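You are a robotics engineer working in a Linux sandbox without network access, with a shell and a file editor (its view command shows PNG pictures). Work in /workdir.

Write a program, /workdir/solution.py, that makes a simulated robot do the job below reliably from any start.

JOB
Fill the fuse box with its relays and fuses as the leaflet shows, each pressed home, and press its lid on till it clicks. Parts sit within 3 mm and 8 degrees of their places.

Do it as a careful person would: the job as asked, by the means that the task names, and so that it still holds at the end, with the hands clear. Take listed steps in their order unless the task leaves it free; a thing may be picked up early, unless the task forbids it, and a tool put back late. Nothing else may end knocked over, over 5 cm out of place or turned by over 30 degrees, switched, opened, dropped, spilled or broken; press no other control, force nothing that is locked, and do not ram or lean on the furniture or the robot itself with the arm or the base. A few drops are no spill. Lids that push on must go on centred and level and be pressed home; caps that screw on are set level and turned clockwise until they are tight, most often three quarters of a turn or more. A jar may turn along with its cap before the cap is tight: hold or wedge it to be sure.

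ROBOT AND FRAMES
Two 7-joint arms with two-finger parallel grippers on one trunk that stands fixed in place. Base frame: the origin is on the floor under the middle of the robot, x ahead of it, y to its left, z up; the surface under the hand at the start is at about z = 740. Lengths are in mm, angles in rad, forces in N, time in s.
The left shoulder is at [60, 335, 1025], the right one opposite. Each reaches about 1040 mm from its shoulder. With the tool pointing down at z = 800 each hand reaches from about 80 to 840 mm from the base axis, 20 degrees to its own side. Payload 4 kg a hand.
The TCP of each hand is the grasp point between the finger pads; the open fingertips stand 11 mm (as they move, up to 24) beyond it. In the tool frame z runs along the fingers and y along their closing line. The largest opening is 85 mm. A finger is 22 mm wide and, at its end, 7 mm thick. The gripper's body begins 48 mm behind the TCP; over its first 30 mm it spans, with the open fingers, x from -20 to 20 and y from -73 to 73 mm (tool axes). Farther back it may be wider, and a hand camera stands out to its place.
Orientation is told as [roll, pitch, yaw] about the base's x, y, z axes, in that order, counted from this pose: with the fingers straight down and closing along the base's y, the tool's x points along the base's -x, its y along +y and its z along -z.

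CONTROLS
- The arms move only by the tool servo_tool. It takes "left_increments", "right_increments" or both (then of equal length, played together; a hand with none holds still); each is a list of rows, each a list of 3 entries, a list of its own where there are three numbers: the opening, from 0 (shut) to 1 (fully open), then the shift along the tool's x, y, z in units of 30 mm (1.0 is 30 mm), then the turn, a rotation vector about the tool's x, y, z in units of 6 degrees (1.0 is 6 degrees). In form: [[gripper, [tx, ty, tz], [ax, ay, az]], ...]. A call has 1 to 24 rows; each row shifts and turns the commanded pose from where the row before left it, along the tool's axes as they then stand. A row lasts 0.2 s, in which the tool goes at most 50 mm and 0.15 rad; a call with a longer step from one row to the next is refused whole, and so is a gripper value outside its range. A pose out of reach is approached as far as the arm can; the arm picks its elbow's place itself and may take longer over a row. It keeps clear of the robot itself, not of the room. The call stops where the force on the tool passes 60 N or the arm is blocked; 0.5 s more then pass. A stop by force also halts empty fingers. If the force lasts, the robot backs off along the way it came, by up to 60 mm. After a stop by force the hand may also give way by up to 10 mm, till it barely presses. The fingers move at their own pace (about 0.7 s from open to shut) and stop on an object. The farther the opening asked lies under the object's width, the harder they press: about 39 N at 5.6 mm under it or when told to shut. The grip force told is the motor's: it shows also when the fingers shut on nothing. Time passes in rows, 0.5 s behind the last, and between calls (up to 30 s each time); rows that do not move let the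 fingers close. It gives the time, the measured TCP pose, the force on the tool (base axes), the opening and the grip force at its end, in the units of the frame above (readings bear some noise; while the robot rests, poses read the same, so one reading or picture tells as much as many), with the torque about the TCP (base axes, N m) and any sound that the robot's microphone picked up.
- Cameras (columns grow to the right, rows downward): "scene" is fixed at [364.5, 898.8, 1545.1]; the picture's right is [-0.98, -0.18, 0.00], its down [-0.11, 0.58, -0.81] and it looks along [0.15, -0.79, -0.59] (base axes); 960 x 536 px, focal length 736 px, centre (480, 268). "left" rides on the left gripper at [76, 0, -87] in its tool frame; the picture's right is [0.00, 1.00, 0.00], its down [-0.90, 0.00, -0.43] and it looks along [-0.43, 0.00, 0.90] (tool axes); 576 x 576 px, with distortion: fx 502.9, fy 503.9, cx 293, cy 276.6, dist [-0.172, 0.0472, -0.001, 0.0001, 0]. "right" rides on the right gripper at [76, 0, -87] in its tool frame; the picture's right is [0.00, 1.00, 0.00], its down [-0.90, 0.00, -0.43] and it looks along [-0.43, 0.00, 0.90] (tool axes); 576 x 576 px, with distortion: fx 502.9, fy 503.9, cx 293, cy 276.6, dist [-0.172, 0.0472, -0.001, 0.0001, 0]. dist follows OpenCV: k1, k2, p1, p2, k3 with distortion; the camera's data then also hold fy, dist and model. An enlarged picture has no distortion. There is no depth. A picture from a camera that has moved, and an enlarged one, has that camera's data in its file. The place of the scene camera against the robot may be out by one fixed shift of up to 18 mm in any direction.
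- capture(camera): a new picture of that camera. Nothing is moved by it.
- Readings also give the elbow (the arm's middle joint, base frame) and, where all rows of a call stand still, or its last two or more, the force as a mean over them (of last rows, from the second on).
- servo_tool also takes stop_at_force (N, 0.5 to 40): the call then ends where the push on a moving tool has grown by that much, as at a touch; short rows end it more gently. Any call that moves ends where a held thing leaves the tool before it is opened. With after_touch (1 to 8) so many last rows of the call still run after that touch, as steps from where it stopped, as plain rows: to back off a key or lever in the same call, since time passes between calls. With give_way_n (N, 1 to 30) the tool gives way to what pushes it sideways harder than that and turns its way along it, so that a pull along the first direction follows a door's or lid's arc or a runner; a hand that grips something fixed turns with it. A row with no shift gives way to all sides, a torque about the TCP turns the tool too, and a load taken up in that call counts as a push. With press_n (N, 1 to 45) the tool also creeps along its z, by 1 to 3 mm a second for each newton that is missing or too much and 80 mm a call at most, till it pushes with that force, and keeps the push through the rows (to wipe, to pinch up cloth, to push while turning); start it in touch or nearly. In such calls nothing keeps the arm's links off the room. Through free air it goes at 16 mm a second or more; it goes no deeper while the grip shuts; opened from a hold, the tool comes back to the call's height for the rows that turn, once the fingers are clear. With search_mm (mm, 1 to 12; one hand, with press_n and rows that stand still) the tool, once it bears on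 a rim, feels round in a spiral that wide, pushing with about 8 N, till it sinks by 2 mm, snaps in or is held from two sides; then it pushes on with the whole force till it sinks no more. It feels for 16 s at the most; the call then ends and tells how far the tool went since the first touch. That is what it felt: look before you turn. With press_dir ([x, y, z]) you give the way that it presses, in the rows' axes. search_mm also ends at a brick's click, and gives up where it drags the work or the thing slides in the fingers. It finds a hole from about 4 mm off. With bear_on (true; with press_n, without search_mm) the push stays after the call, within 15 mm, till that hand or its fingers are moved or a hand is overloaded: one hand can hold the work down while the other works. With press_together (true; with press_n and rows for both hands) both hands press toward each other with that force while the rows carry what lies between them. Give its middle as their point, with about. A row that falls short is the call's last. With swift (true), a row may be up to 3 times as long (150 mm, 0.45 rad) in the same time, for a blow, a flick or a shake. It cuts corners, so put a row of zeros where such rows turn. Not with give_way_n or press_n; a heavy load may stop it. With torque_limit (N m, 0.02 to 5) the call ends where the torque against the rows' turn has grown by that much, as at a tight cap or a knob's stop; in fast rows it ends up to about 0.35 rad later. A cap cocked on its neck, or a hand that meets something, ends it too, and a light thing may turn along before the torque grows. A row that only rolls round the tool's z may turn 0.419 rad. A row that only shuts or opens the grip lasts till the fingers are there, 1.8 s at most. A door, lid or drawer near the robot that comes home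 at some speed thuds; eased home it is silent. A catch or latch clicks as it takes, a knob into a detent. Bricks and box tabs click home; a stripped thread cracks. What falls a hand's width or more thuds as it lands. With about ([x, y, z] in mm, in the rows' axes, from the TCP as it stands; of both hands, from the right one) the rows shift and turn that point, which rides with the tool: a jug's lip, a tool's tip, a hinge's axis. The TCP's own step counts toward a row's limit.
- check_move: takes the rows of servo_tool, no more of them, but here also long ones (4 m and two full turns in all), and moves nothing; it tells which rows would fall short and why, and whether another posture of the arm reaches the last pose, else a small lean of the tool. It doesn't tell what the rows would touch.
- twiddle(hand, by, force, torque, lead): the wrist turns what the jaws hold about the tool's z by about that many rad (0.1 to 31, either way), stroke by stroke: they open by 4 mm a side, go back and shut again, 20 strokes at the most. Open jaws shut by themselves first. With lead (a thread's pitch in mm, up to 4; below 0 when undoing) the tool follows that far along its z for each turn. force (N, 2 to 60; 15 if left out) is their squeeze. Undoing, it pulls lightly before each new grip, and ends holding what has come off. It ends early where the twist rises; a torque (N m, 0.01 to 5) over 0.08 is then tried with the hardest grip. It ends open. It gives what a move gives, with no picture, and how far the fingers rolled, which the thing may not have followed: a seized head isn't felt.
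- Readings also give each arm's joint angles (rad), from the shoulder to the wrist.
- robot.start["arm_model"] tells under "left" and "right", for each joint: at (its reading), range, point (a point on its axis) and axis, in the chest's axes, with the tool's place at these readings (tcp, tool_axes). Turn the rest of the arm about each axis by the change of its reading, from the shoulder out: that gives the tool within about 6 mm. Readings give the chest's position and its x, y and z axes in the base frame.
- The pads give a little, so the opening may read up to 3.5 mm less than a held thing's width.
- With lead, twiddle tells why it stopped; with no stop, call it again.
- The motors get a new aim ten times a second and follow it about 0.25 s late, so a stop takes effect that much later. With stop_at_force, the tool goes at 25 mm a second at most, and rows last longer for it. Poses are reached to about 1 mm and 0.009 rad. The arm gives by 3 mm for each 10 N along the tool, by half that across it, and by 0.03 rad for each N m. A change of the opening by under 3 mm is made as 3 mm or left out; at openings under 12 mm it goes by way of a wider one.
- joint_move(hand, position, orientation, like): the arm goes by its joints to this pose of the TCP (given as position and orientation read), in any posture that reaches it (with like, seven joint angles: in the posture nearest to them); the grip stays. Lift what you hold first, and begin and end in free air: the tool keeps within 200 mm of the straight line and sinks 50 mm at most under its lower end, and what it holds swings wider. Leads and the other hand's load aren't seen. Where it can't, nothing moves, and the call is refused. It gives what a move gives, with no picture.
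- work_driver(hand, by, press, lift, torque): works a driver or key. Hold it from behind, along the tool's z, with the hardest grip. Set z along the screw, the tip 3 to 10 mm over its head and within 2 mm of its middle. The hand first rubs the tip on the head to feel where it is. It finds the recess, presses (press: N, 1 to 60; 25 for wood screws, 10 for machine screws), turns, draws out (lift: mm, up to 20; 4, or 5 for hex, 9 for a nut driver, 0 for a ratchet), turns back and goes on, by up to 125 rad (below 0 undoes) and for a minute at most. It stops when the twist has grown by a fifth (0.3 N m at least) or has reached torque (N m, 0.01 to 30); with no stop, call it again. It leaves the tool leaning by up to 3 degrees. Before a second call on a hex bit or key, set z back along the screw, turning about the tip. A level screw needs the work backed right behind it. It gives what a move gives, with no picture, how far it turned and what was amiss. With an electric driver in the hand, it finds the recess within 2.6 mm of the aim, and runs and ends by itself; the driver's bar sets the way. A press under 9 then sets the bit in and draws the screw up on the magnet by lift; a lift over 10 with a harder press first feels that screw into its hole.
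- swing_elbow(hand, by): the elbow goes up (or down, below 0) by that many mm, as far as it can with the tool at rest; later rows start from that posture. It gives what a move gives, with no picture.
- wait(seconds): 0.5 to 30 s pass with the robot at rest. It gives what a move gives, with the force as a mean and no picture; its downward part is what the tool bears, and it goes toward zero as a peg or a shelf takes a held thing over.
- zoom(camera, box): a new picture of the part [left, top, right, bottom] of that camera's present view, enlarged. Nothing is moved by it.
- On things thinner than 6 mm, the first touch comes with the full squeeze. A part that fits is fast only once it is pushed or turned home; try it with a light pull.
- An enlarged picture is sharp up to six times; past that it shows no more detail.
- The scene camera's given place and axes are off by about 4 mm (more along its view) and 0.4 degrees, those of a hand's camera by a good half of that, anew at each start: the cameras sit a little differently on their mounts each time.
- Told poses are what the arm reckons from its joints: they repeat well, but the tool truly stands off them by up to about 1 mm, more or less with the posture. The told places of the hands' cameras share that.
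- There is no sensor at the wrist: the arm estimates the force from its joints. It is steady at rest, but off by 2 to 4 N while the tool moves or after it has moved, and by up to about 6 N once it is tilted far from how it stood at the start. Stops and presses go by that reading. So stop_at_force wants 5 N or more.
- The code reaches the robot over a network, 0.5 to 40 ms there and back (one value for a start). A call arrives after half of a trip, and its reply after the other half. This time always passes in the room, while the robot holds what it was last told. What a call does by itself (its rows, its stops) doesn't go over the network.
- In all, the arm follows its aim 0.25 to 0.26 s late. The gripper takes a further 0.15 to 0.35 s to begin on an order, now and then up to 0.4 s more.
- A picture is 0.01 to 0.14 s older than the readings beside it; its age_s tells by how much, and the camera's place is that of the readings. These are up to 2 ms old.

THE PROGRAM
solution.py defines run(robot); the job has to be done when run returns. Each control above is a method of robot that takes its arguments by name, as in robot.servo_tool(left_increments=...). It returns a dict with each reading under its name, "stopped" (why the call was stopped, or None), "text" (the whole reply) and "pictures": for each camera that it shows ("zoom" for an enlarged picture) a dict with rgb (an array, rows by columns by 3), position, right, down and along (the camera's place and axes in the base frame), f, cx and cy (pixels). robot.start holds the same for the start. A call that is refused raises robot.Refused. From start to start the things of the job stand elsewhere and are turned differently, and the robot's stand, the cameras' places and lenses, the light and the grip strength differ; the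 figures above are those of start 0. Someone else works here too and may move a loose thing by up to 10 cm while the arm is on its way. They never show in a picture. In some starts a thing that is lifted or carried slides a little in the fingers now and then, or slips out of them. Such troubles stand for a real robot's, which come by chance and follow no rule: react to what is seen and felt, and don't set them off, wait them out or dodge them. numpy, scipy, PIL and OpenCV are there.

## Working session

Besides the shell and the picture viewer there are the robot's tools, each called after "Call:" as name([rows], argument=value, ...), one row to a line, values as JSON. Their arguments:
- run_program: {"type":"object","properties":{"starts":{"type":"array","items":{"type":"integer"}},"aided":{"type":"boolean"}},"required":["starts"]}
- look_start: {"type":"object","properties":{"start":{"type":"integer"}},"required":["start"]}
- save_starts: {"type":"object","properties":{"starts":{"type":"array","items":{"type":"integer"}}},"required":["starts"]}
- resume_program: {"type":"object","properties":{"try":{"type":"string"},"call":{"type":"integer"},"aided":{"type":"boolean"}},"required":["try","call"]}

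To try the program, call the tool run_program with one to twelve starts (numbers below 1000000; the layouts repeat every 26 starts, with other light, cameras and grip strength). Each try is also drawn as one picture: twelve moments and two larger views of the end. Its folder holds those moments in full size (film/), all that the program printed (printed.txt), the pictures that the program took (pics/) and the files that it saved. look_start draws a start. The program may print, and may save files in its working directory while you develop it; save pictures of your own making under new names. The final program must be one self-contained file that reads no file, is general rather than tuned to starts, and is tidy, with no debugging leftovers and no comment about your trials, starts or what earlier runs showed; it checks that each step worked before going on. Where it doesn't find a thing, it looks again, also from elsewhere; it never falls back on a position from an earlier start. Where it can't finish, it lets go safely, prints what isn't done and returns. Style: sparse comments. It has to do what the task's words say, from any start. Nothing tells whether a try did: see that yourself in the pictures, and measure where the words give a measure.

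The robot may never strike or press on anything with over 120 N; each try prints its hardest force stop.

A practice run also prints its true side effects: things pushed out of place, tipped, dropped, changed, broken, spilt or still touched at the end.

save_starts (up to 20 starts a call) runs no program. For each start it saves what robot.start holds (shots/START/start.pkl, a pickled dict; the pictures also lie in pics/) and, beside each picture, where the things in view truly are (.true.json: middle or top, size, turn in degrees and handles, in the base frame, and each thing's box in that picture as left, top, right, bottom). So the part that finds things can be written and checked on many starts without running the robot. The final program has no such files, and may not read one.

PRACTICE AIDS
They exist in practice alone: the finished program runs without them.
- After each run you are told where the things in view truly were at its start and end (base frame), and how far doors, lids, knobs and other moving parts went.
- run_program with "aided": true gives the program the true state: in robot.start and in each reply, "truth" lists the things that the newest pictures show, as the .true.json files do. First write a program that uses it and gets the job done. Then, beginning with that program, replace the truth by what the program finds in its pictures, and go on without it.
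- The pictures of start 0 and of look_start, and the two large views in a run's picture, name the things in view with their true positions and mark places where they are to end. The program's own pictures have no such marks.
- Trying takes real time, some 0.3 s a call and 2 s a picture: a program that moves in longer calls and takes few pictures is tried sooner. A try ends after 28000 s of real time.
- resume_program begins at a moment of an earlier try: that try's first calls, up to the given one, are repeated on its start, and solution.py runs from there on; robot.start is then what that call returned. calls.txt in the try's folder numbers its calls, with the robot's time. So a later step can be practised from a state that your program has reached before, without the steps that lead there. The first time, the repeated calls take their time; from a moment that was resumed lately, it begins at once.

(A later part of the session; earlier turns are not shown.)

View /workdir/view/sheet0.png

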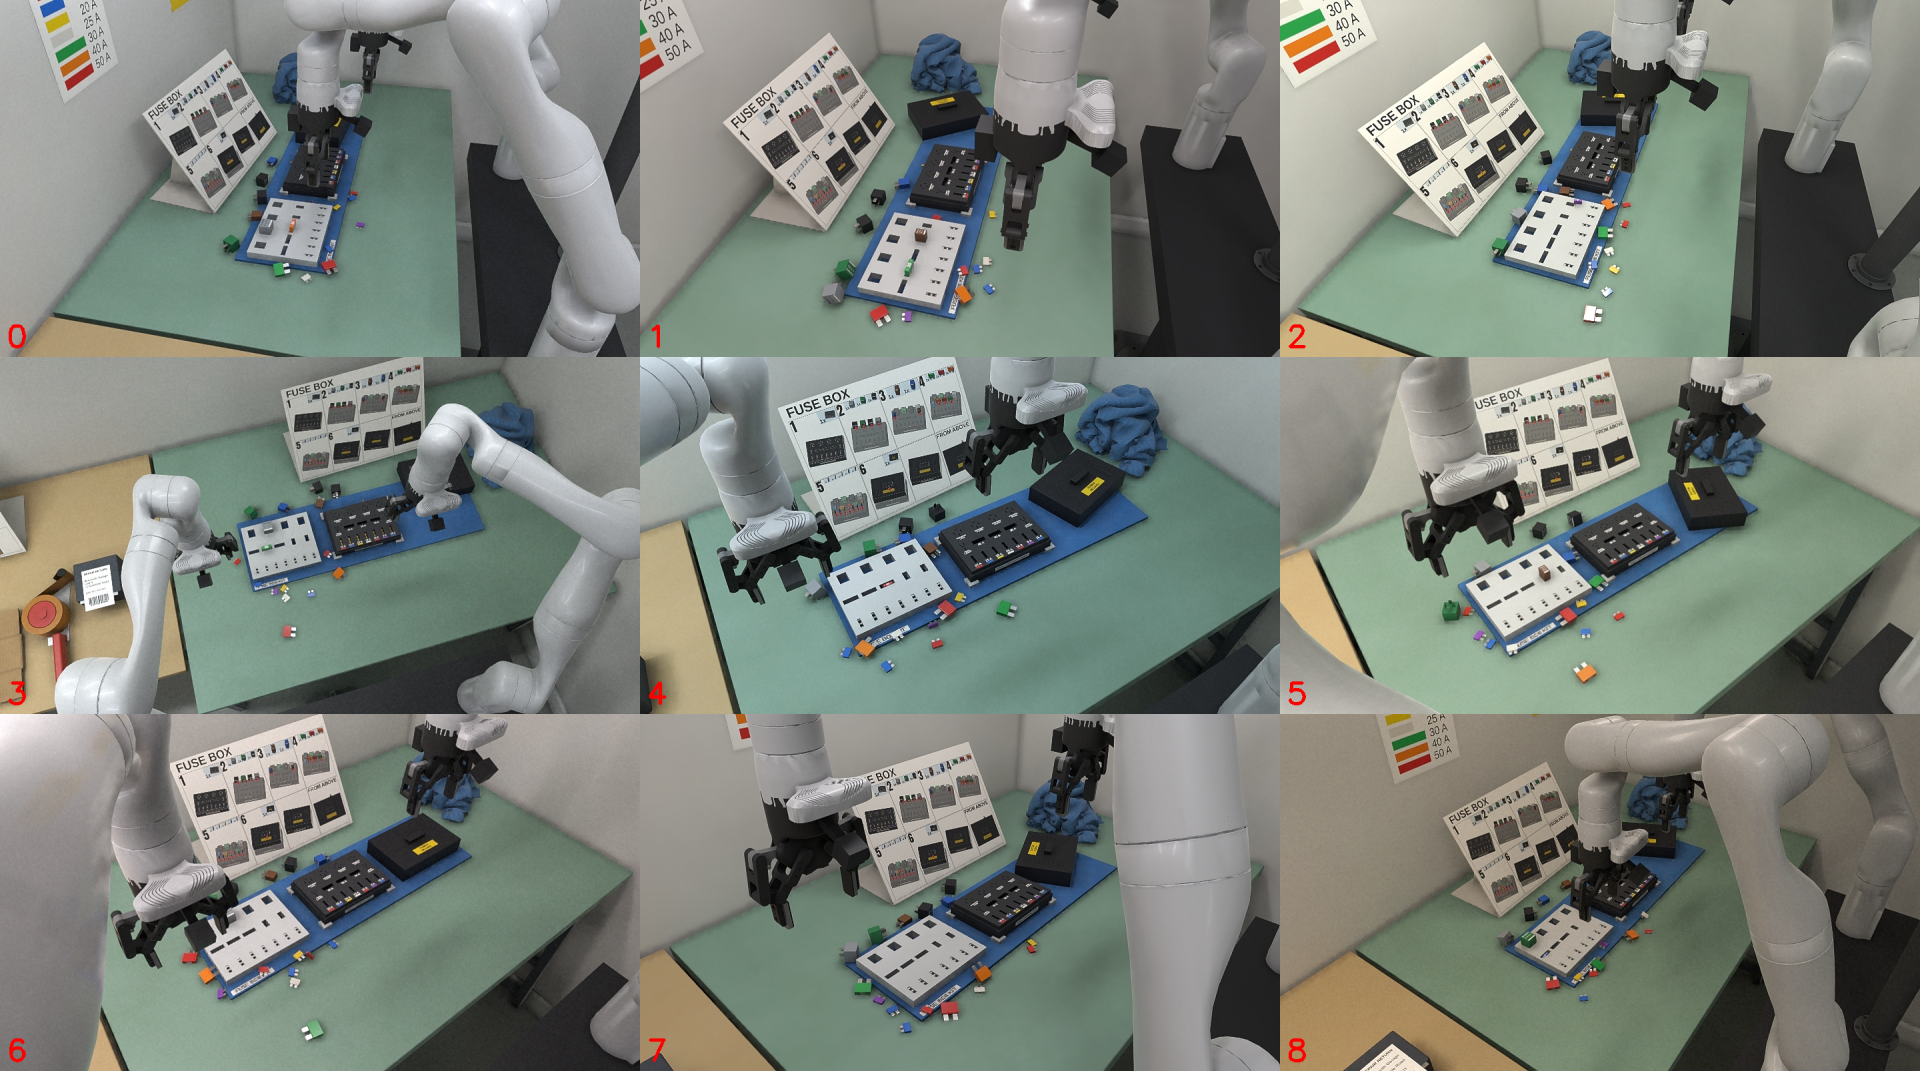

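View /workdir/view/sheet1.png

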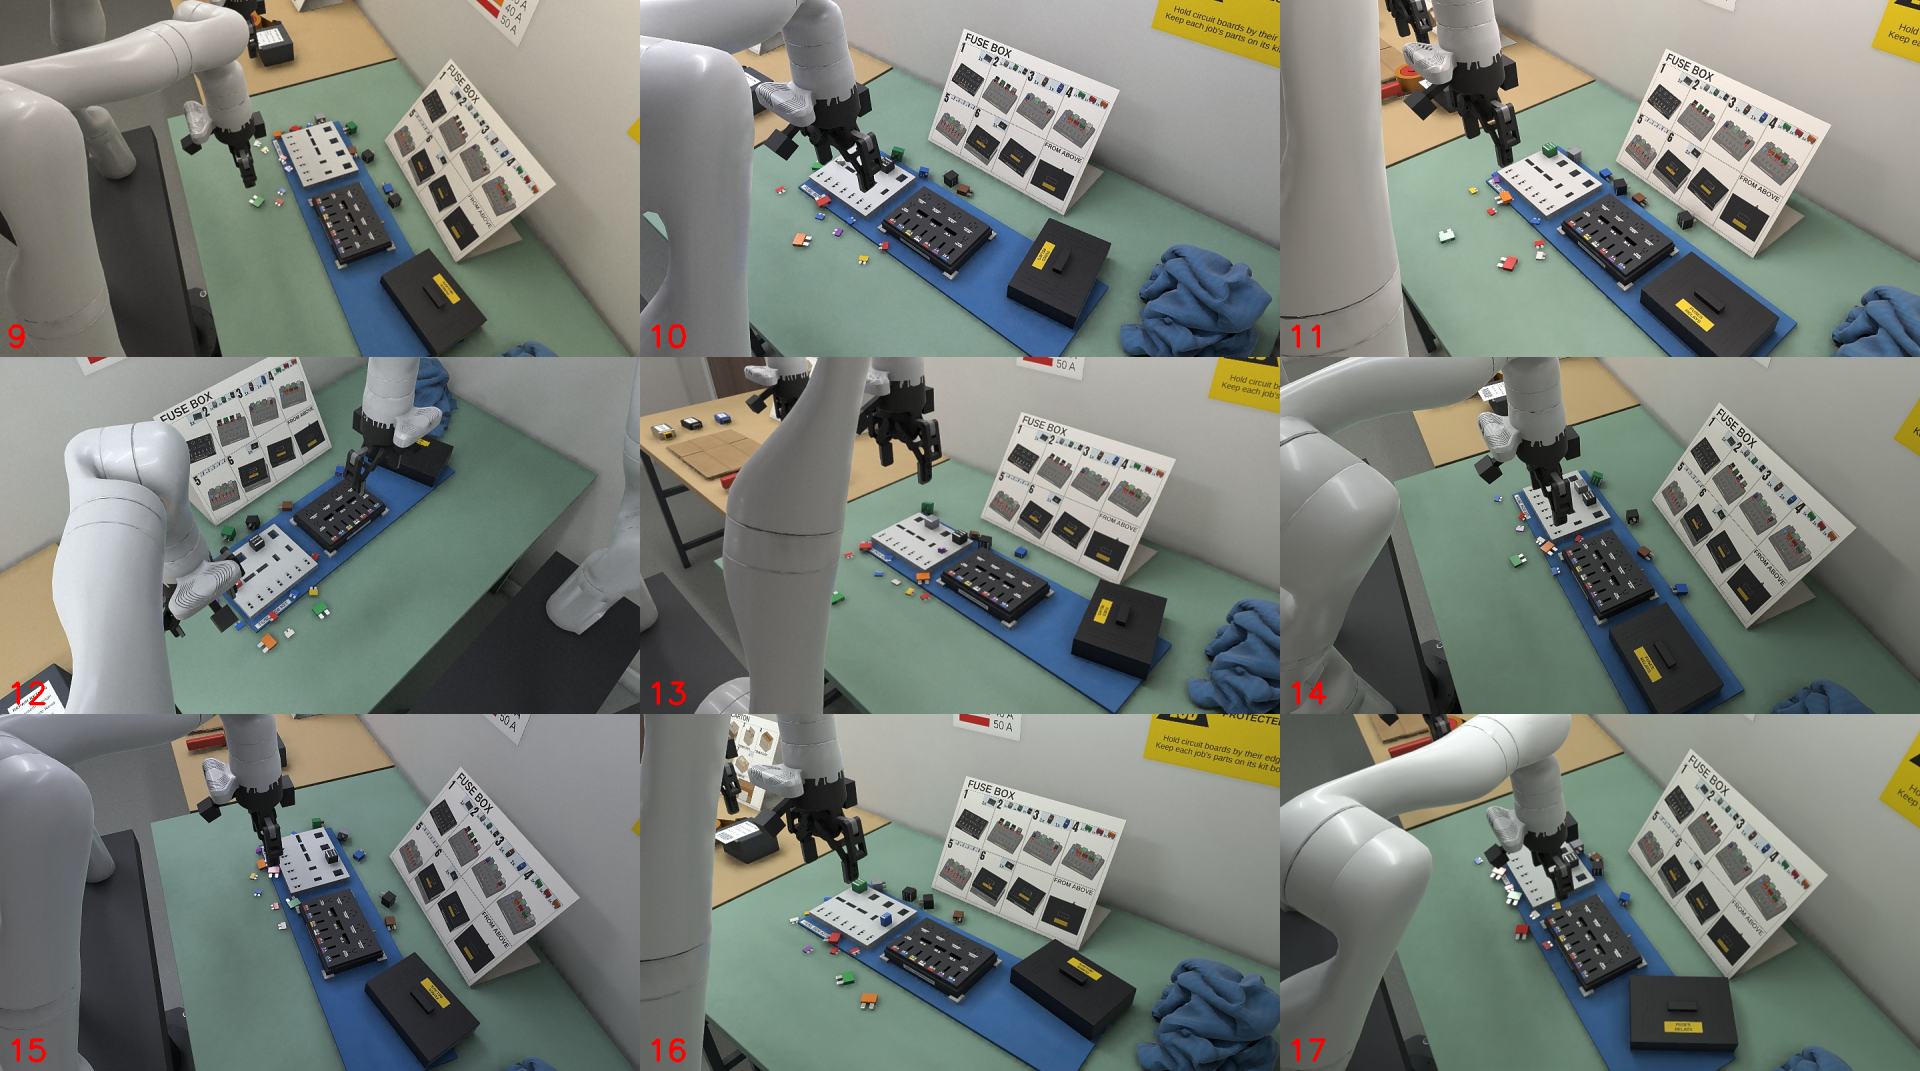

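```bash
cd /workdir && python3 - <<'E'
import json,collections,pickle
cnt=collections.Counter()
for s in range(26):
    seen={}
    for c in ['scene','left','right']:
        for t in json.load(open(f'/workdir/shots/{s}/pics/000_{c}.true.json'))['things']:
            seen[(t['name'],tuple(t['centre']))]=t
    d=pickle.load(open(f'shots/{s}/start.pkl','rb'))
    print('start',s,d['left_position'],d['right_position'], d['chest position'])
    print('  ',' | '.join(f"{t['name'].split()[0][:3]}{t['name'].split()[1][:3]} {t['centre'][0]:.0f},{t['centre'][1]:.0f},{t['centre'][2]:.0f} t{t['tilt']}" for t in seen.values()))
E
cat > solution.py <<'E'
import numpy as np, cv2
from scipy.spatial.transform import Rotation as Rot
def run(robot):
    print(robot.start.get('truth'))
    r=robot.zoom(camera='scene',box=[200,60,430,330])
    print(r['text'])
    print({k:v for k,v in r['pictures']['zoom'].items() if k!='rgb'}, r['pictures']['zoom']['rgb'].shape)
    r=robot.joint_move(hand='right',position=[600,-150,1000],orientation=[0,-0.5,0])
    print(r['text'])
    r=robot.capture(camera='right')
    print(r['text'])
    for b in ([0,0,288,288],[288,0,576,288],[0,288,288,576],[288,288,576,576]):
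        r=robot.zoom(camera='right',box=b)
        print({k:v for k,v in r['pictures']['zoom'].items() if k!='rgb'}, r['pictures']['zoom']['rgb'].shape)
    r=robot.servo_tool(right_increments=[[1,[0,0,-0.2],[0,0,0]]])
    print(r['text'], r.keys(), r['pictures'].keys())
E
```

```text
start 0 [523.1, 147.0, 1015.8] [471.4, -270.5, 1007.6] [0.1, 0.1, 1024.7]
   blacub 742,-131,754 t90 | grecub 737,131,754 t90 | blacub 717,-45,762 t90 | grecub 663,78,772 t0 | blusli 738,-226,748 t90 | brosli 711,21,756 t90 | larora 604,58,765 t3 | larred 496,154,752 t90 | largre 600,177,749 t96 | smared 590,-59,751 t90 | smablu 506,93,751 t90 | smayel 519,-58,751 t90 | smawhi 541,187,743 t90 | smared 482,-138,743 t90 | smapur 450,-9,743 t90 | smablu 486,-112,746 t115
start 1 [450.5, 303.4, 1085.7] [450.1, -98.1, 1092.5] [0.1, -0.0, 1024.8]
   blacub 796,13,754 t90 | grecub 784,221,756 t65 | blacub 796,98,754 t90 | grecub 780,269,758 t90 | blusli 758,-48,756 t90 | brosli 655,116,772 t0 | larora 538,211,750 t75 | larred 679,291,744 t90 | largre 654,196,765 t3 | smared 556,163,751 t90 | smablu 496,185,743 t90 | smayel 525,-10,743 t90 | smawhi 513,123,743 t90 | smared 646,40,751 t90 | smapur 633,280,743 t90 | smablu 528,146,743 t90
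start 2 [429.8, 163.8, 1092.4] [426.4, -171.4, 1105.7] [0.0, 0.0, 1024.7]
   blacub 739,-122,754 t90 | grecub 705,192,762 t90 | blacub 746,-9,754 t90 | grecub 711,93,762 t90 | blusli 697,-6,756 t90 | brosli 631,-17,756 t90 | larora 518,-14,752 t90 | larred 468,265,744 t90 | largre 502,75,752 t90 | smared 482,-34,743 t90 | smablu 459,210,743 t90 | smayel 457,154,743 t90 | smawhi 481,115,743 t90 | smared 471,29,743 t90 | smapur 588,19,768 t1 | smablu 504,163,751 t90
start 3 [494.0, 225.8, 1066.6] [480.9, -253.7, 1071.9] [-0.2, -0.0, 1024.7]
   blacub 734,-151,754 t90 | grecub 735,111,758 t90 | blacub 760,-95,754 t90 | grecub 663,78,772 t0 | blusli 722,14,754 t102 | brosli 710,-94,756 t90 | larora 477,-87,747 t73 | larred 358,94,744 t90 | largre 604,96,765 t3 | smared 600,190,743 t90 | smablu 507,145,751 t90 | smayel 480,76,743 t90 | smawhi 454,80,743 t90 | smared 545,-70,751 t90 | smapur 480,107,743 t90 | smablu 447,8,743 t90
start 4 [496.3, 221.9, 1000.4] [448.1, -103.3, 1087.2] [0.1, -0.1, 1024.8]
   blacub 737,-45,754 t90 | grecub 708,46,762 t90 | blacub 744,-128,758 t180 | grecub 667,188,756 t70 | blusli 704,-22,756 t90 | brosli 645,-63,756 t90 | larora 502,145,752 t90 | larred 500,-13,752 t90 | largre 446,-122,744 t90 | smared 603,57,757 t3 | smablu 454,127,743 t90 | smayel 511,-56,751 t90 | smawhi 497,88,751 t90 | smared 451,31,743 t90 | smapur 486,19,749 t180 | smablu 517,183,743 t90
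start 5 [508.1, 192.7, 1052.8] [495.6, -224.1, 1038.8] [-0.1, -0.1, 1024.6]
   blacub 781,-154,758 t90 | grecub 701,206,758 t180 | blacub 803,-57,754 t90 | grecub 754,113,762 t90 | blusli 678,-65,756 t90 | brosli 655,16,772 t0 | larora 437,76,744 t90 | larred 552,36,752 t90 | largre 583,-68,752 t90 | smared 499,-53,743 t90 | smablu 595,181,743 t90 | smayel 564,-9,751 t90 | smawhi 551,155,751 t90 | smared 688,177,743 t90 | smapur 620,186,743 t90 | smablu 503,23,743 t90
start 6 [476.2, 262.7, 1050.2] [499.5, -213.5, 1062.2] [-0.0, 0.0, 1024.7]
   blacub 798,80,754 t90 | grecub 792,137,754 t90 | blacub 794,-86,754 t90 | grecub 713,128,772 t0 | blusli 759,-164,756 t90 | brosli 795,-27,748 t90 | larora 621,222,747 t100 | larred 689,234,744 t90 | largre 399,123,744 t90 | smared 535,30,753 t150 | smablu 526,80,743 t90 | smayel 548,50,751 t90 | smawhi 504,92,743 t90 | smared 560,130,751 t90 | smapur 567,222,746 t117 | smablu 535,-32,743 t90
start 7 [510.6, 405.4, 1057.3] [451.0, -89.6, 1051.6] [0.1, 0.0, 1024.7]
   blacub 712,50,762 t90 | grecub 722,171,760 t100 | blacub 748,-69,754 t90 | grecub 718,248,762 t90 | blusli 707,-20,756 t90 | brosli 730,95,748 t90 | larora 495,108,754 t124 | larred 473,218,746 t72 | largre 635,280,747 t99 | smared 503,242,751 t90 | smablu 550,281,743 t90 | smayel 479,-43,743 t90 | smawhi 474,137,743 t90 | smared 468,-25,743 t90 | smapur 590,279,743 t90 | smablu 506,294,743 t90
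start 8 [474.4, 265.3, 1030.8] [524.6, -139.3, 1003.8] [0.1, 0.2, 1025.0]
   blacub 683,34,762 t90 | grecub 713,228,772 t0 | blacub 793,130,754 t90 | grecub 775,242,760 t112 | blusli 809,64,748 t90 | brosli 801,-31,748 t90 | larora 529,43,747 t98 | larred 595,283,747 t98 | largre 539,173,750 t91 | smared 535,203,746 t112 | smablu 511,275,743 t90 | smayel 551,239,751 t90 | smawhi 539,-44,747 t81 | smared 503,-4,743 t90 | smapur 565,115,751 t90 | smablu 654,236,759 t28
start 9 [492.0, 368.7, 1017.5] [375.2, -27.0, 1025.1] [0.0, -0.2, 1024.9]
   blacub 740,98,754 t90 | grecub 730,214,756 t95 | blacub 737,-63,754 t90 | grecub 660,279,756 t95 | blusli 741,-19,748 t90 | brosli 700,123,756 t90 | larora 525,274,750 t93 | larred 581,281,748 t79 | largre 394,70,744 t90 | smared 449,45,743 t90 | smablu 626,282,743 t90 | smayel 467,235,743 t90 | smawhi 453,267,743 t90 | smared 504,180,751 t90 | smapur 510,138,751 t90 | smablu 466,76,743 t90
start 10 [496.3, 427.9, 1073.8] [448.0, -106.2, 1093.3] [0.1, -0.0, 1025.0]
   blacub 713,128,772 t0 | grecub 768,149,762 t110 | blacub 796,-3,754 t90 | grecub 713,178,772 t0 | blusli 767,57,756 t109 | brosli 790,-56,748 t90 | larora 451,123,744 t90 | larred 551,178,752 t90 | largre 630,288,744 t90 | smared 513,290,743 t90 | smablu 522,150,743 t90 | smayel 499,-16,743 t90 | smawhi 655,228,768 t0 | smared 549,-28,751 t90 | smapur 515,85,743 t90 | smablu 553,81,751 t90
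start 11 [434.3, 327.4, 1105.1] [373.4, -44.9, 1083.3] [0.2, 0.2, 1024.7]
   blacub 718,20,762 t90 | grecub 663,228,772 t0 | blacub 757,-146,754 t90 | grecub 710,193,762 t90 | blusli 729,87,748 t90 | brosli 729,-31,748 t90 | larora 491,176,752 t90 | larred 396,14,744 t90 | largre 340,164,744 t90 | smared 454,165,743 t90 | smablu 507,69,751 t90 | smayel 458,255,743 t90 | smawhi 460,-14,743 t90 | smared 476,14,743 t90 | smapur 511,245,751 t90 | smablu 529,278,743 t90
start 12 [454.4, 298.2, 1041.1] [453.3, -76.1, 1066.0] [-0.1, 0.1, 1024.8]
   blacub 663,78,772 t0 | grecub 745,109,754 t90 | blacub 728,44,759 t99 | grecub 717,242,754 t90 | blusli 714,-254,756 t90 | brosli 718,-56,756 t90 | larora 460,213,744 t90 | larred 604,184,765 t3 | largre 437,74,744 t90 | smared 553,-8,751 t90 | smablu 509,95,751 t90 | smayel 486,54,746 t115 | smawhi 448,162,743 t90 | smared 499,166,751 t90 | smapur 625,235,743 t90 | smablu 537,231,743 t90
start 13 [472.1, 269.3, 1032.6] [447.6, -107.9, 1102.1] [0.1, 0.1, 1024.8]
   blacub 761,-16,762 t90 | grecub 775,216,759 t110 | blacub 713,28,772 t0 | grecub 713,128,772 t0 | blusli 805,-95,748 t90 | brosli 769,29,754 t103 | larora 560,-5,752 t90 | larred 552,197,752 t90 | largre 390,94,744 t90 | smared 504,201,743 t90 | smablu 511,93,743 t90 | smayel 518,-11,743 t90 | smawhi 520,39,743 t90 | smared 529,-48,743 t90 | smapur 650,26,768 t3 | smablu 557,115,751 t90
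start 14 [432.1, 158.0, 1082.7] [478.9, -257.4, 1075.9] [-0.1, -0.1, 1024.9]
   blacub 663,-22,772 t0 | grecub 725,59,759 t78 | blacub 742,-116,754 t90 | grecub 663,28,772 t0 | blusli 727,-349,751 t101 | brosli 710,-230,756 t90 | larora 511,-108,752 t90 | larred 630,131,748 t75 | largre 434,-99,744 t90 | smared 590,-114,751 t90 | smablu 500,-174,751 t90 | smayel 588,121,746 t118 | smawhi 501,-74,751 t90 | smared 492,24,749 t104 | smapur 473,-6,743 t90 | smablu 458,121,743 t90
start 15 [493.7, 355.1, 1013.0] [454.9, -68.4, 1086.3] [0.1, 0.1, 1024.8]
   blacub 663,128,772 t0 | grecub 681,279,758 t90 | blacub 752,-36,754 t90 | grecub 729,210,759 t94 | blusli 751,132,748 t90 | brosli 728,-107,748 t91 | larora 490,191,747 t101 | larred 505,147,752 t90 | largre 523,36,752 t90 | smared 562,271,747 t57 | smablu 448,102,743 t90 | smayel 453,160,743 t90 | smawhi 477,-19,743 t90 | smared 477,44,743 t90 | smapur 491,247,749 t99 | smablu 604,277,743 t90
start 16 [483.9, 247.6, 1049.1] [430.9, -160.7, 1079.9] [0.0, -0.0, 1024.7]
   blacub 791,-25,754 t90 | grecub 713,128,772 t0 | blacub 794,30,754 t90 | grecub 763,111,762 t90 | blusli 655,-24,772 t0 | brosli 795,-122,748 t90 | larora 476,-152,744 t90 | larred 553,47,752 t90 | largre 490,-67,744 t90 | smared 555,-27,751 t90 | smablu 647,-68,751 t90 | smayel 589,179,743 t90 | smawhi 547,178,743 t90 | smared 535,16,743 t90 | smapur 501,66,743 t90 | smablu 652,184,743 t90
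start 17 [477.0, 260.6, 1056.9] [529.1, -123.9, 1006.5] [0.0, -0.1, 1024.9]
   blacub 663,78,772 t0 | grecub 711,190,762 t90 | blacub 716,41,762 t90 | grecub 703,121,762 t90 | blusli 722,-73,754 t102 | brosli 731,81,748 t90 | larora 495,152,752 t90 | larred 477,-34,748 t81 | largre 498,60,752 t90 | smared 502,94,751 t90 | smablu 649,240,743 t90 | smayel 576,-10,751 t90 | smawhi 521,-8,751 t90 | smared 513,-95,751 t90 | smapur 513,235,743 t90 | smablu 470,224,743 t90
start 18 [471.3, 270.6, 1039.3] [441.3, -129.0, 1101.6] [-0.1, 0.2, 1024.9]
   blacub 807,12,754 t90 | grecub 776,80,758 t72 | blacub 791,-292,754 t90 | grecub 713,78,772 t0 | blusli 761,24,756 t90 | brosli 758,-127,756 t90 | larora 554,110,752 t90 | larred 436,-68,744 t90 | largre 484,90,744 t90 | smared 695,180,743 t90 | smablu 609,185,743 t90 | smayel 521,183,743 t90 | smawhi 534,157,743 t90 | smared 554,37,751 t90 | smapur 521,-20,743 t90 | smablu 567,179,743 t90
start 19 [522.9, 337.2, 1004.5] [450.2, -94.1, 1036.9] [0.1, 0.1, 1024.8]
   blacub 735,24,758 t180 | grecub 705,180,762 t90 | blacub 649,-282,762 t90 | grecub 663,128,772 t0 | blusli 707,77,756 t90 | brosli 742,-47,748 t90 | larora 394,84,744 t90 | larred 373,201,744 t90 | largre 481,60,748 t90 | smared 494,-13,751 t90 | smablu 604,107,757 t10 | smayel 481,-81,749 t180 | smawhi 397,233,743 t90 | smared 547,20,765 t0 | smapur 539,244,743 t90 | smablu 491,160,748 t83
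start 20 [427.6, 167.8, 1105.0] [477.7, -259.6, 1010.2] [-0.2, 0.0, 1024.7]
   blacub 745,-281,754 t90 | grecub 663,128,772 t0 | blacub 754,-44,754 t90 | grecub 733,106,758 t80 | blusli 605,-24,772 t0 | brosli 751,-130,748 t90 | larora 350,49,744 t90 | larred 496,-128,752 t90 | largre 513,-62,752 t90 | smared 512,30,751 t90 | smablu 495,0,751 t90 | smayel 500,61,751 t90 | smawhi 470,11,743 t90 | smared 468,-50,743 t90 | smapur 459,-119,743 t90 | smablu 614,178,743 t90
start 21 [489.1, 237.9, 1068.9] [435.6, -147.6, 1077.7] [0.0, -0.1, 1024.8]
   blacub 804,-20,754 t90 | grecub 713,228,772 t0 | blacub 792,32,754 t90 | grecub 768,150,762 t90 | blusli 652,32,756 t90 | brosli 778,-121,751 t68 | larora 552,210,752 t90 | larred 648,278,748 t90 | largre 550,272,750 t88 | smared 553,154,751 t90 | smablu 516,40,743 t90 | smayel 509,281,743 t90 | smawhi 531,114,743 t90 | smared 534,-5,745 t109 | smapur 605,287,743 t90 | smablu 555,65,751 t90
start 22 [458.9, 291.2, 1052.3] [444.8, -117.1, 1085.2] [0.2, -0.0, 1024.9]
   blacub 811,34,754 t90 | grecub 734,239,754 t90 | blacub 713,28,772 t0 | grecub 766,181,762 t90 | blusli 767,-78,756 t90 | brosli 759,72,756 t90 | larora 552,49,752 t90 | larred 587,-18,752 t90 | largre 501,-33,744 t90 | smared 650,236,743 t90 | smablu 525,201,743 t90 | smayel 541,120,749 t105 | smawhi 528,235,743 t90 | smared 513,165,743 t90 | smapur 622,-16,751 t90 | smablu 690,222,747 t104
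start 23 [487.5, 239.7, 1052.3] [481.0, -251.1, 1026.3] [0.1, 0.0, 1024.8]
   blacub 749,-122,754 t90 | grecub 730,69,758 t90 | blacub 736,4,756 t64 | grecub 735,155,754 t90 | blusli 667,-60,756 t90 | brosli 725,-282,752 t75 | larora 499,-98,752 t90 | larred 614,185,746 t72 | largre 477,134,748 t82 | smared 465,-54,743 t90 | smablu 481,62,743 t90 | smayel 473,33,743 t90 | smawhi 458,173,743 t90 | smared 507,178,743 t90 | smapur 451,-148,743 t90 | smablu 507,22,751 t90
start 24 [450.0, 95.5, 1034.0] [523.6, -257.7, 1020.5] [0.0, -0.0, 1025.0]
   blacub 752,-105,754 t90 | grecub 663,78,772 t0 | blacub 711,-293,762 t90 | grecub 695,139,756 t69 | blusli 695,-380,756 t90 | brosli 731,-176,748 t91 | larora 503,-62,752 t90 | larred 492,-5,751 t91 | largre 439,-160,744 t90 | smared 498,52,751 t90 | smablu 484,94,743 t90 | smayel 576,128,743 t90 | smawhi 469,-78,743 t90 | smared 563,-112,751 t90 | smapur 453,-14,743 t90 | smablu 509,-135,751 t90
start 25 [510.0, 190.3, 1038.4] [519.4, -159.9, 1027.3] [0.2, 0.0, 1024.7]
   blacub 763,0,754 t90 | grecub 708,70,762 t90 | blacub 728,-152,758 t78 | grecub 719,120,762 t90 | blusli 755,-94,748 t90 | brosli 647,-63,756 t90 | larora 485,-75,749 t81 | larred 411,20,744 t90 | largre 534,178,748 t67 | smared 508,35,751 t90 | smablu 479,90,743 t90 | smayel 450,-99,743 t90 | smawhi 483,180,743 t90 | smared 475,129,743 t90 | smapur 461,8,743 t90 | smablu 575,-57,751 t90
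```

Call:
run_program(starts=[0], aided=true)

```text
start 0: the program ran to its end; ended at 3 s after 8 calls; force stops 0; side effects: none; picture: runs/004_start0/film.png
truly, at the start (base frame, mm): black cube relay middle [742.0, -131.0, 754.0], turned 63.0 degrees; green cube relay middle [737.0, 131.0, 754.0], turned -18.0 degrees; black cube relay middle [717.0, -45.0, 762.0], turned 9.0 degrees; grey cube relay middle [663.0, 78.0, 772.0], turned -90.0 degrees; blue slim relay middle [738.0, -226.0, 748.0], turned 87.0 degrees; brown slim relay middle [711.0, 21.0, 756.0], turned 9.0 degrees; large orange fuse middle [604.0, 58.0, 765.0], turned -90.0 degrees; large red fuse middle [496.0, 154.0, 752.0], turned 34.0 degrees; large green fuse middle [600.0, 177.0, 749.0], turned 114.0 degrees; small red fuse middle [590.0, -59.0, 751.0], turned -79.0 degrees; small blue fuse middle [506.0, 93.0, 751.0], turned -137.0 degrees; small yellow fuse middle [519.0, -58.0, 751.0], turned -31.0 degrees; small white fuse middle [541.0, 187.0, 743.0], turned 141.0 degrees; small red fuse middle [482.0, -138.0, 743.0], turned -96.0 degrees; small purple fuse middle [450.0, -9.0, 743.0], turned 81.0 degrees; small blue fuse middle [486.0, -112.0, 746.0], turned 140.0 degrees
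truly, at the end (base frame, mm): black cube relay middle [742.0, -131.0, 754.0], turned 63.0 degrees; green cube relay middle [737.0, 131.0, 754.0], turned -18.0 degrees; black cube relay middle [717.0, -45.0, 762.0], turned 9.0 degrees; grey cube relay middle [663.0, 78.0, 772.0], turned -90.0 degrees; blue slim relay middle [738.0, -226.0, 748.0], turned 87.0 degrees; brown slim relay middle [711.0, 21.0, 756.0], turned 9.0 degrees; large orange fuse middle [604.0, 58.0, 765.0], turned -90.0 degrees; large red fuse middle [496.0, 154.0, 752.0], turned 34.0 degrees; large green fuse middle [600.0, 177.0, 749.0], turned 114.0 degrees; small red fuse middle [590.0, -59.0, 751.0], turned -79.0 degrees; small blue fuse middle [506.0, 93.0, 751.0], turned -137.0 degrees; small yellow fuse middle [519.0, -58.0, 751.0], turned -31.0 degrees; small white fuse middle [541.0, 187.0, 743.0], turned 141.0 degrees; small red fuse middle [482.0, -138.0, 743.0], turned -96.0 degrees; small purple fuse middle [450.0, -9.0, 743.0], turned 81.0 degrees; small blue fuse middle [486.0, -112.0, 746.0], turned 140.0 degrees
, 0.005]
right_ft_force: [0.1, -0.9, -0.4]
right_torque: [0.21, -0.04, -0.09]
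right_width: 85.2
right_grip_force: 0.1
right_joint angles: [-0.117, 0.499, -0.817, 1.658, 0.866, 0.853, 2.086]
right_elbow: [255.0, -359.9, 1397.1]
chest position: [0.1, 0.1, 1024.7]
chest axes: [[1.0, 0.0, 0.0], [0.0, 1.0, 0.0], [0.0, 0.0, 1.0]]
taken
{'position': array([ 491.8, -149.8, 1039.9]), 'right': array([-0.0027,  1.    , -0.0054]), 'down': array([0.5875, 0.0059, 0.8091]), 'along': array([ 0.8092, -0.001 , -0.5875]), 'f': 897.0, 'cx': 584.9, 'cy': 552.1, 'age_s': 0.027} (576, 576, 3)
{'position': array([ 491.8, -149.8, 1039.9]), 'right': array([-0.0027,  1.    , -0.0054]), 'down': array([0.5875, 0.0059, 0.8092]), 'along': array([ 0.8092, -0.001 , -0.5875]), 'f': 903.2, 'cx': 9.4, 'cy': 552.8, 'age_s': 0.014} (576, 576, 3)
{'position': array([ 491.8, -149.8, 1039.9]), 'right': array([-0.0027,  1.    , -0.0053]), 'down': array([0.5875, 0.0059, 0.8092]), 'along': array([ 0.8092, -0.001 , -0.5875]), 'f': 884.3, 'cx': 584.1, 'cy': -20.1, 'age_s': 0.034} (576, 576, 3)
{'position': array([ 491.8, -149.8, 1039.9]), 'right': array([-0.0027,  1.    , -0.0053]), 'down': array([0.5874, 0.0059, 0.8092]), 'along': array([ 0.8092, -0.001 , -0.5874]), 'f': 887.9, 'cx': 10.8, 'cy': -20.2, 'age_s': 0.02} (576, 576, 3)
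time: 3.3
left_position: [523.1, 146.9, 1015.9]
left_orientation: [0.0, 0.0, 0.0]
left_ft_force: [0.2, 0.3, -0.1]
left_torque: [-0.11, -0.02, -0.02]
left_width: 85.2
left_grip_force: 0.1
left_joint angles: [-0.01, 0.564, -0.674, 1.316, 0.346, 1.381, 2.491]
left_elbow: [280.9, 338.9, 1382.9]
right_position: [597.4, -149.6, 1005.7]
right_orientation: [-0.005, -0.5, 0.003]
right_ft_force: [1.0, -0.8, 0.1]
right_torque: [0.09, 0.05, -0.02]
right_width: 85.2
right_grip_force: 0.1
right_joint angles: [-0.122, 0.489, -0.824, 1.655, 0.853, 0.864, 2.093]
right_elbow: [251.0, -361.1, 1399.1]
right joints allow a turn about the tool's z of: [6.283, -1.222]
chest position: [0.1, 0.1, 1024.7]
chest axes: [[1.0, 0.0, 0.0], [0.0, 1.0, 0.0], [0.0, 0.0, 1.0]] dict_keys(['stopped', 'text', 'time', 'left_position', 'left_orientation', 'left_ft_force', 'left_torque', 'left_width', 'left_grip_force', 'left_joint angles', 'left_elbow', 'right_position', 'right_orientation', 'right_ft_force', 'right_torque', 'right_width', 'right_grip_force', 'right_joint angles', 'right_elbow', "right joints allow a turn about the tool's z of", 'chest position', 'chest axes', 'truth', 'pictures']) dict_keys([])
```

```bash
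cd /workdir && ls -R runs/004_start0; cat runs/004_start0/calls.txt; head -c 1500 runs/004_start0/printed.txt
```

```text
runs/004_start0:
calls.txt
film
film.png
pics
printed.txt
solution.py

runs/004_start0/film:
00_0s.png
01_0s.png
02_0s.png
03_0s.png
04_0s.png
05_0s.png
06_3s.png
07_3s.png
08_3s.png
09_3s.png
10_3s.png
11_3s.png

runs/004_start0/pics:
000_left.json
000_left.png
000_right.json
000_right.png
000_scene.json
000_scene.png
001_zoom.json
001_zoom.png
003_right.json
003_right.png
004_zoom.json
004_zoom.png
005_zoom.json
005_zoom.png
006_zoom.json
006_zoom.png
007_zoom.json
007_zoom.png
1 0.1 s zoom
2 2.5 s joint_move
3 2.5 s capture
4 2.5 s zoom
5 2.6 s zoom
6 2.6 s zoom
7 2.6 s zoom
8 3.3 s servo_tool
[{'name': 'black cube relay', 'centre': [742.0, -131.0, 754.0], 'size': [28.0, 28.0, 36.0], 'yaw': 63.0, 'tilt': 90, 'foot_top_z': [740.0, 768.0]}, {'name': 'green cube relay', 'centre': [737.0, 131.0, 754.0], 'size': [28.0, 28.0, 36.0], 'yaw': -18.0, 'tilt': 90, 'foot_top_z': [740.0, 768.0]}, {'name': 'black cube relay', 'centre': [717.0, -45.0, 762.0], 'size': [28.0, 28.0, 36.0], 'yaw': 9.0, 'tilt': 90, 'foot_top_z': [748.0, 776.0]}, {'name': 'grey cube relay', 'centre': [663.0, 78.0, 772.0], 'size': [28.0, 28.0, 36.0], 'yaw': -90.0, 'tilt': 0, 'foot_top_z': [754.0, 790.0]}, {'name': 'blue slim relay', 'centre': [738.0, -226.0, 748.0], 'size': [15.0, 23.0, 36.0], 'yaw': 87.0, 'tilt': 90, 'foot_top_z': [740.0, 755.0]}, {'name': 'brown slim relay', 'centre': [711.0, 21.0, 756.0], 'size': [15.0, 23.0, 36.0], 'yaw': 9.0, 'tilt': 90, 'foot_top_z': [748.0, 763.0]}, {'name': 'large orange fuse', 'centre': [604.0, 58.0, 765.0], 'size': [29.0, 9.0, 34.0], 'yaw': -90.0, 'tilt': 3, 'foot_top_z': [748.0, 782.0]}, {'name': 'large red fuse', 'centre': [496.0, 154.0, 752.0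], 'size': [29.0, 9.0, 34.0], 'yaw': 34.0, 'tilt': 90, 'foot_top_z': [748.0, 757.0]}, {'name': 'large green fuse', 'centre': [600.0, 177.0, 749.0], 'size': [29.0, 9.0, 34.0], 'yaw': 114.0, 'tilt': 96, 'foot_top_z': [740.0, 759.0]}, {'name': 'small red fuse', 'centre': [590.0, -59.0, 751.0], 'size': [5.0, 19.0, 19.0], 'yaw': -79.0, 'tilt': 90, 'foot_top_z': [748.0, 753.0]}, {'name': 'small blue fuse', 'centre': [506.0, 93
```

View /workdir/runs/004_start0/film.png

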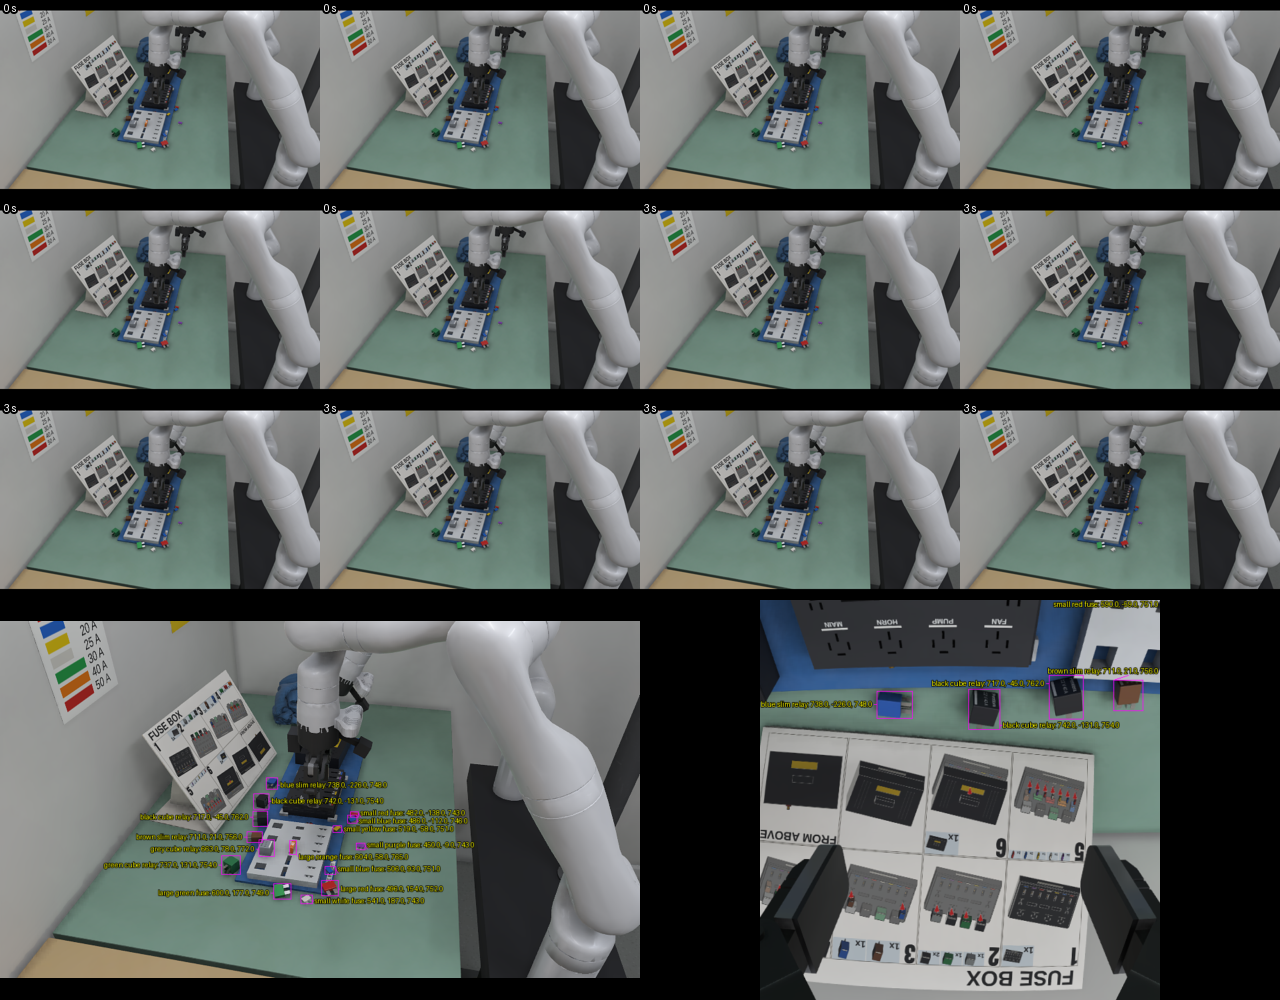

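```bash
cd /workdir && cat > solution.py <<'E'
import numpy as np, cv2
from scipy.spatial.transform import Rotation as Rot
def run(robot):
    r=robot.joint_move(hand='right',position=[620,-150,1030],orientation=[0,-0.72,0])
    r=robot.capture(camera='right')
    for y in (60,200):
      for x in (0,120,240,360):
        r=robot.zoom(camera='right',box=[x-0,y-20,x+170,y+150])
    r=robot.joint_move(hand='right',position=[680,-150,900],orientation=[0,0.3,0])
    r=robot.capture(camera='right')
    for b in ([60,60,300,300],[280,60,520,300],[60,240,300,480],[280,240,520,480]):
        r=robot.zoom(camera='right',box=b)
    r=robot.joint_move(hand='right',position=[680,-380,930],orientation=[0,0.3,0])
    r=robot.capture(camera='right')
    r=robot.joint_move(hand='left',position=[680,60,900],orientation=[0,0.3,0])
    r=robot.capture(camera='left')
    for b in ([60,60,300,300],[280,60,520,300],[60,240,300,480],[280,240,520,480]):
        r=robot.zoom(camera='left',box=b)
E
```

```text
(no output)
```

Call:
run_program(starts=[0])

```text
start 0: the program crashed; ended at 3 s after 11 calls; force stops 0; side effects: none; picture: runs/005_start0/film.png
truly, at the start (base frame, mm): black cube relay middle [742.0, -131.0, 754.0], turned 63.0 degrees; green cube relay middle [737.0, 131.0, 754.0], turned -18.0 degrees; black cube relay middle [717.0, -45.0, 762.0], turned 9.0 degrees; grey cube relay middle [663.0, 78.0, 772.0], turned -90.0 degrees; blue slim relay middle [738.0, -226.0, 748.0], turned 87.0 degrees; brown slim relay middle [711.0, 21.0, 756.0], turned 9.0 degrees; large orange fuse middle [604.0, 58.0, 765.0], turned -90.0 degrees; large red fuse middle [496.0, 154.0, 752.0], turned 34.0 degrees; large green fuse middle [600.0, 177.0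, 749.0], turned 114.0 degrees; small red fuse middle [590.0, -59.0, 751.0], turned -79.0 degrees; small blue fuse middle [506.0, 93.0, 751.0], turned -137.0 degrees; small yellow fuse middle [519.0, -58.0, 751.0], turned -31.0 degrees; small white fuse middle [541.0, 187.0, 743.0], turned 141.0 degrees; small red fuse middle [482.0, -138.0, 743.0], turned -96.0 degrees; small purple fuse middle [450.0, -9.0, 743.0], turned 81.0 degrees; small blue fuse middle [486.0, -112.0, 746.0], turned 140.0 degrees
truly, at the end (base frame, mm): black cube relay middle [742.0, -131.0, 754.0], turned 63.0 degrees; green cube relay middle [737.0, 131.0, 754.0], turned -18.0 degrees; black cube relay middle [717.0, -45.0, 762.0], turned 9.0 degrees; grey cube relay middle [663.0, 78.0, 772.0], turned -90.0 degrees; blue slim relay middle [738.0, -226.0, 748.0], turned 87.0 degrees; brown slim relay middle [711.0, 21.0, 756.0], turned 9.0 degrees; large orange fuse middle [604.0, 58.0, 765.0], turned -90.0 degrees; large red fuse middle [496.0, 154.0, 752.0], turned 34.0 degrees; large green fuse middle [600.0, 177.0, 749.0], turned 114.0 degrees; small red fuse middle [590.0, -59.0, 751.0], turned -79.0 degrees; small blue fuse middle [506.0, 93.0, 751.0], turned -137.0 degrees; small yellow fuse middle [519.0, -58.0, 751.0], turned -31.0 degrees; small white fuse middle [541.0, 187.0, 743.0], turned 141.0 degrees; small red fuse middle [482.0, -138.0, 743.0], turned -96.0 degrees; small purple fuse middle [450.0, -9.0, 743.0], turned 81.0 degrees; small blue fuse middle [486.0, -112.0, 746.0], turned 140.0 degrees
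Traceback (most recent call last):
  File "solution.py", line 9, in run
    r=robot.joint_move(hand='right',position=[680,-150,900],orientation=[0,0.3,0])
Refused: it found no way there; nothing moved
```

```bash
cd /workdir && ls runs/005_start0/pics; python3 - <<'E'
import cv2,numpy as np,glob
fs=sorted(glob.glob('runs/005_start0/pics/*zoom.png'))
ims=[cv2.imread(f) for f in fs]
cv2.imwrite('view/leaf.png',np.vstack([np.hstack(ims[:4]),np.hstack(ims[4:8])])[::-1,::-1])
E
```

```text
000_left.json
000_left.png
000_right.json
000_right.png
000_scene.json
000_scene.png
002_right.json
002_right.png
003_zoom.json
003_zoom.png
004_zoom.json
004_zoom.png
005_zoom.json
005_zoom.png
006_zoom.json
006_zoom.png
007_zoom.json
007_zoom.png
008_zoom.json
008_zoom.png
009_zoom.json
009_zoom.png
010_zoom.json
010_zoom.png
```

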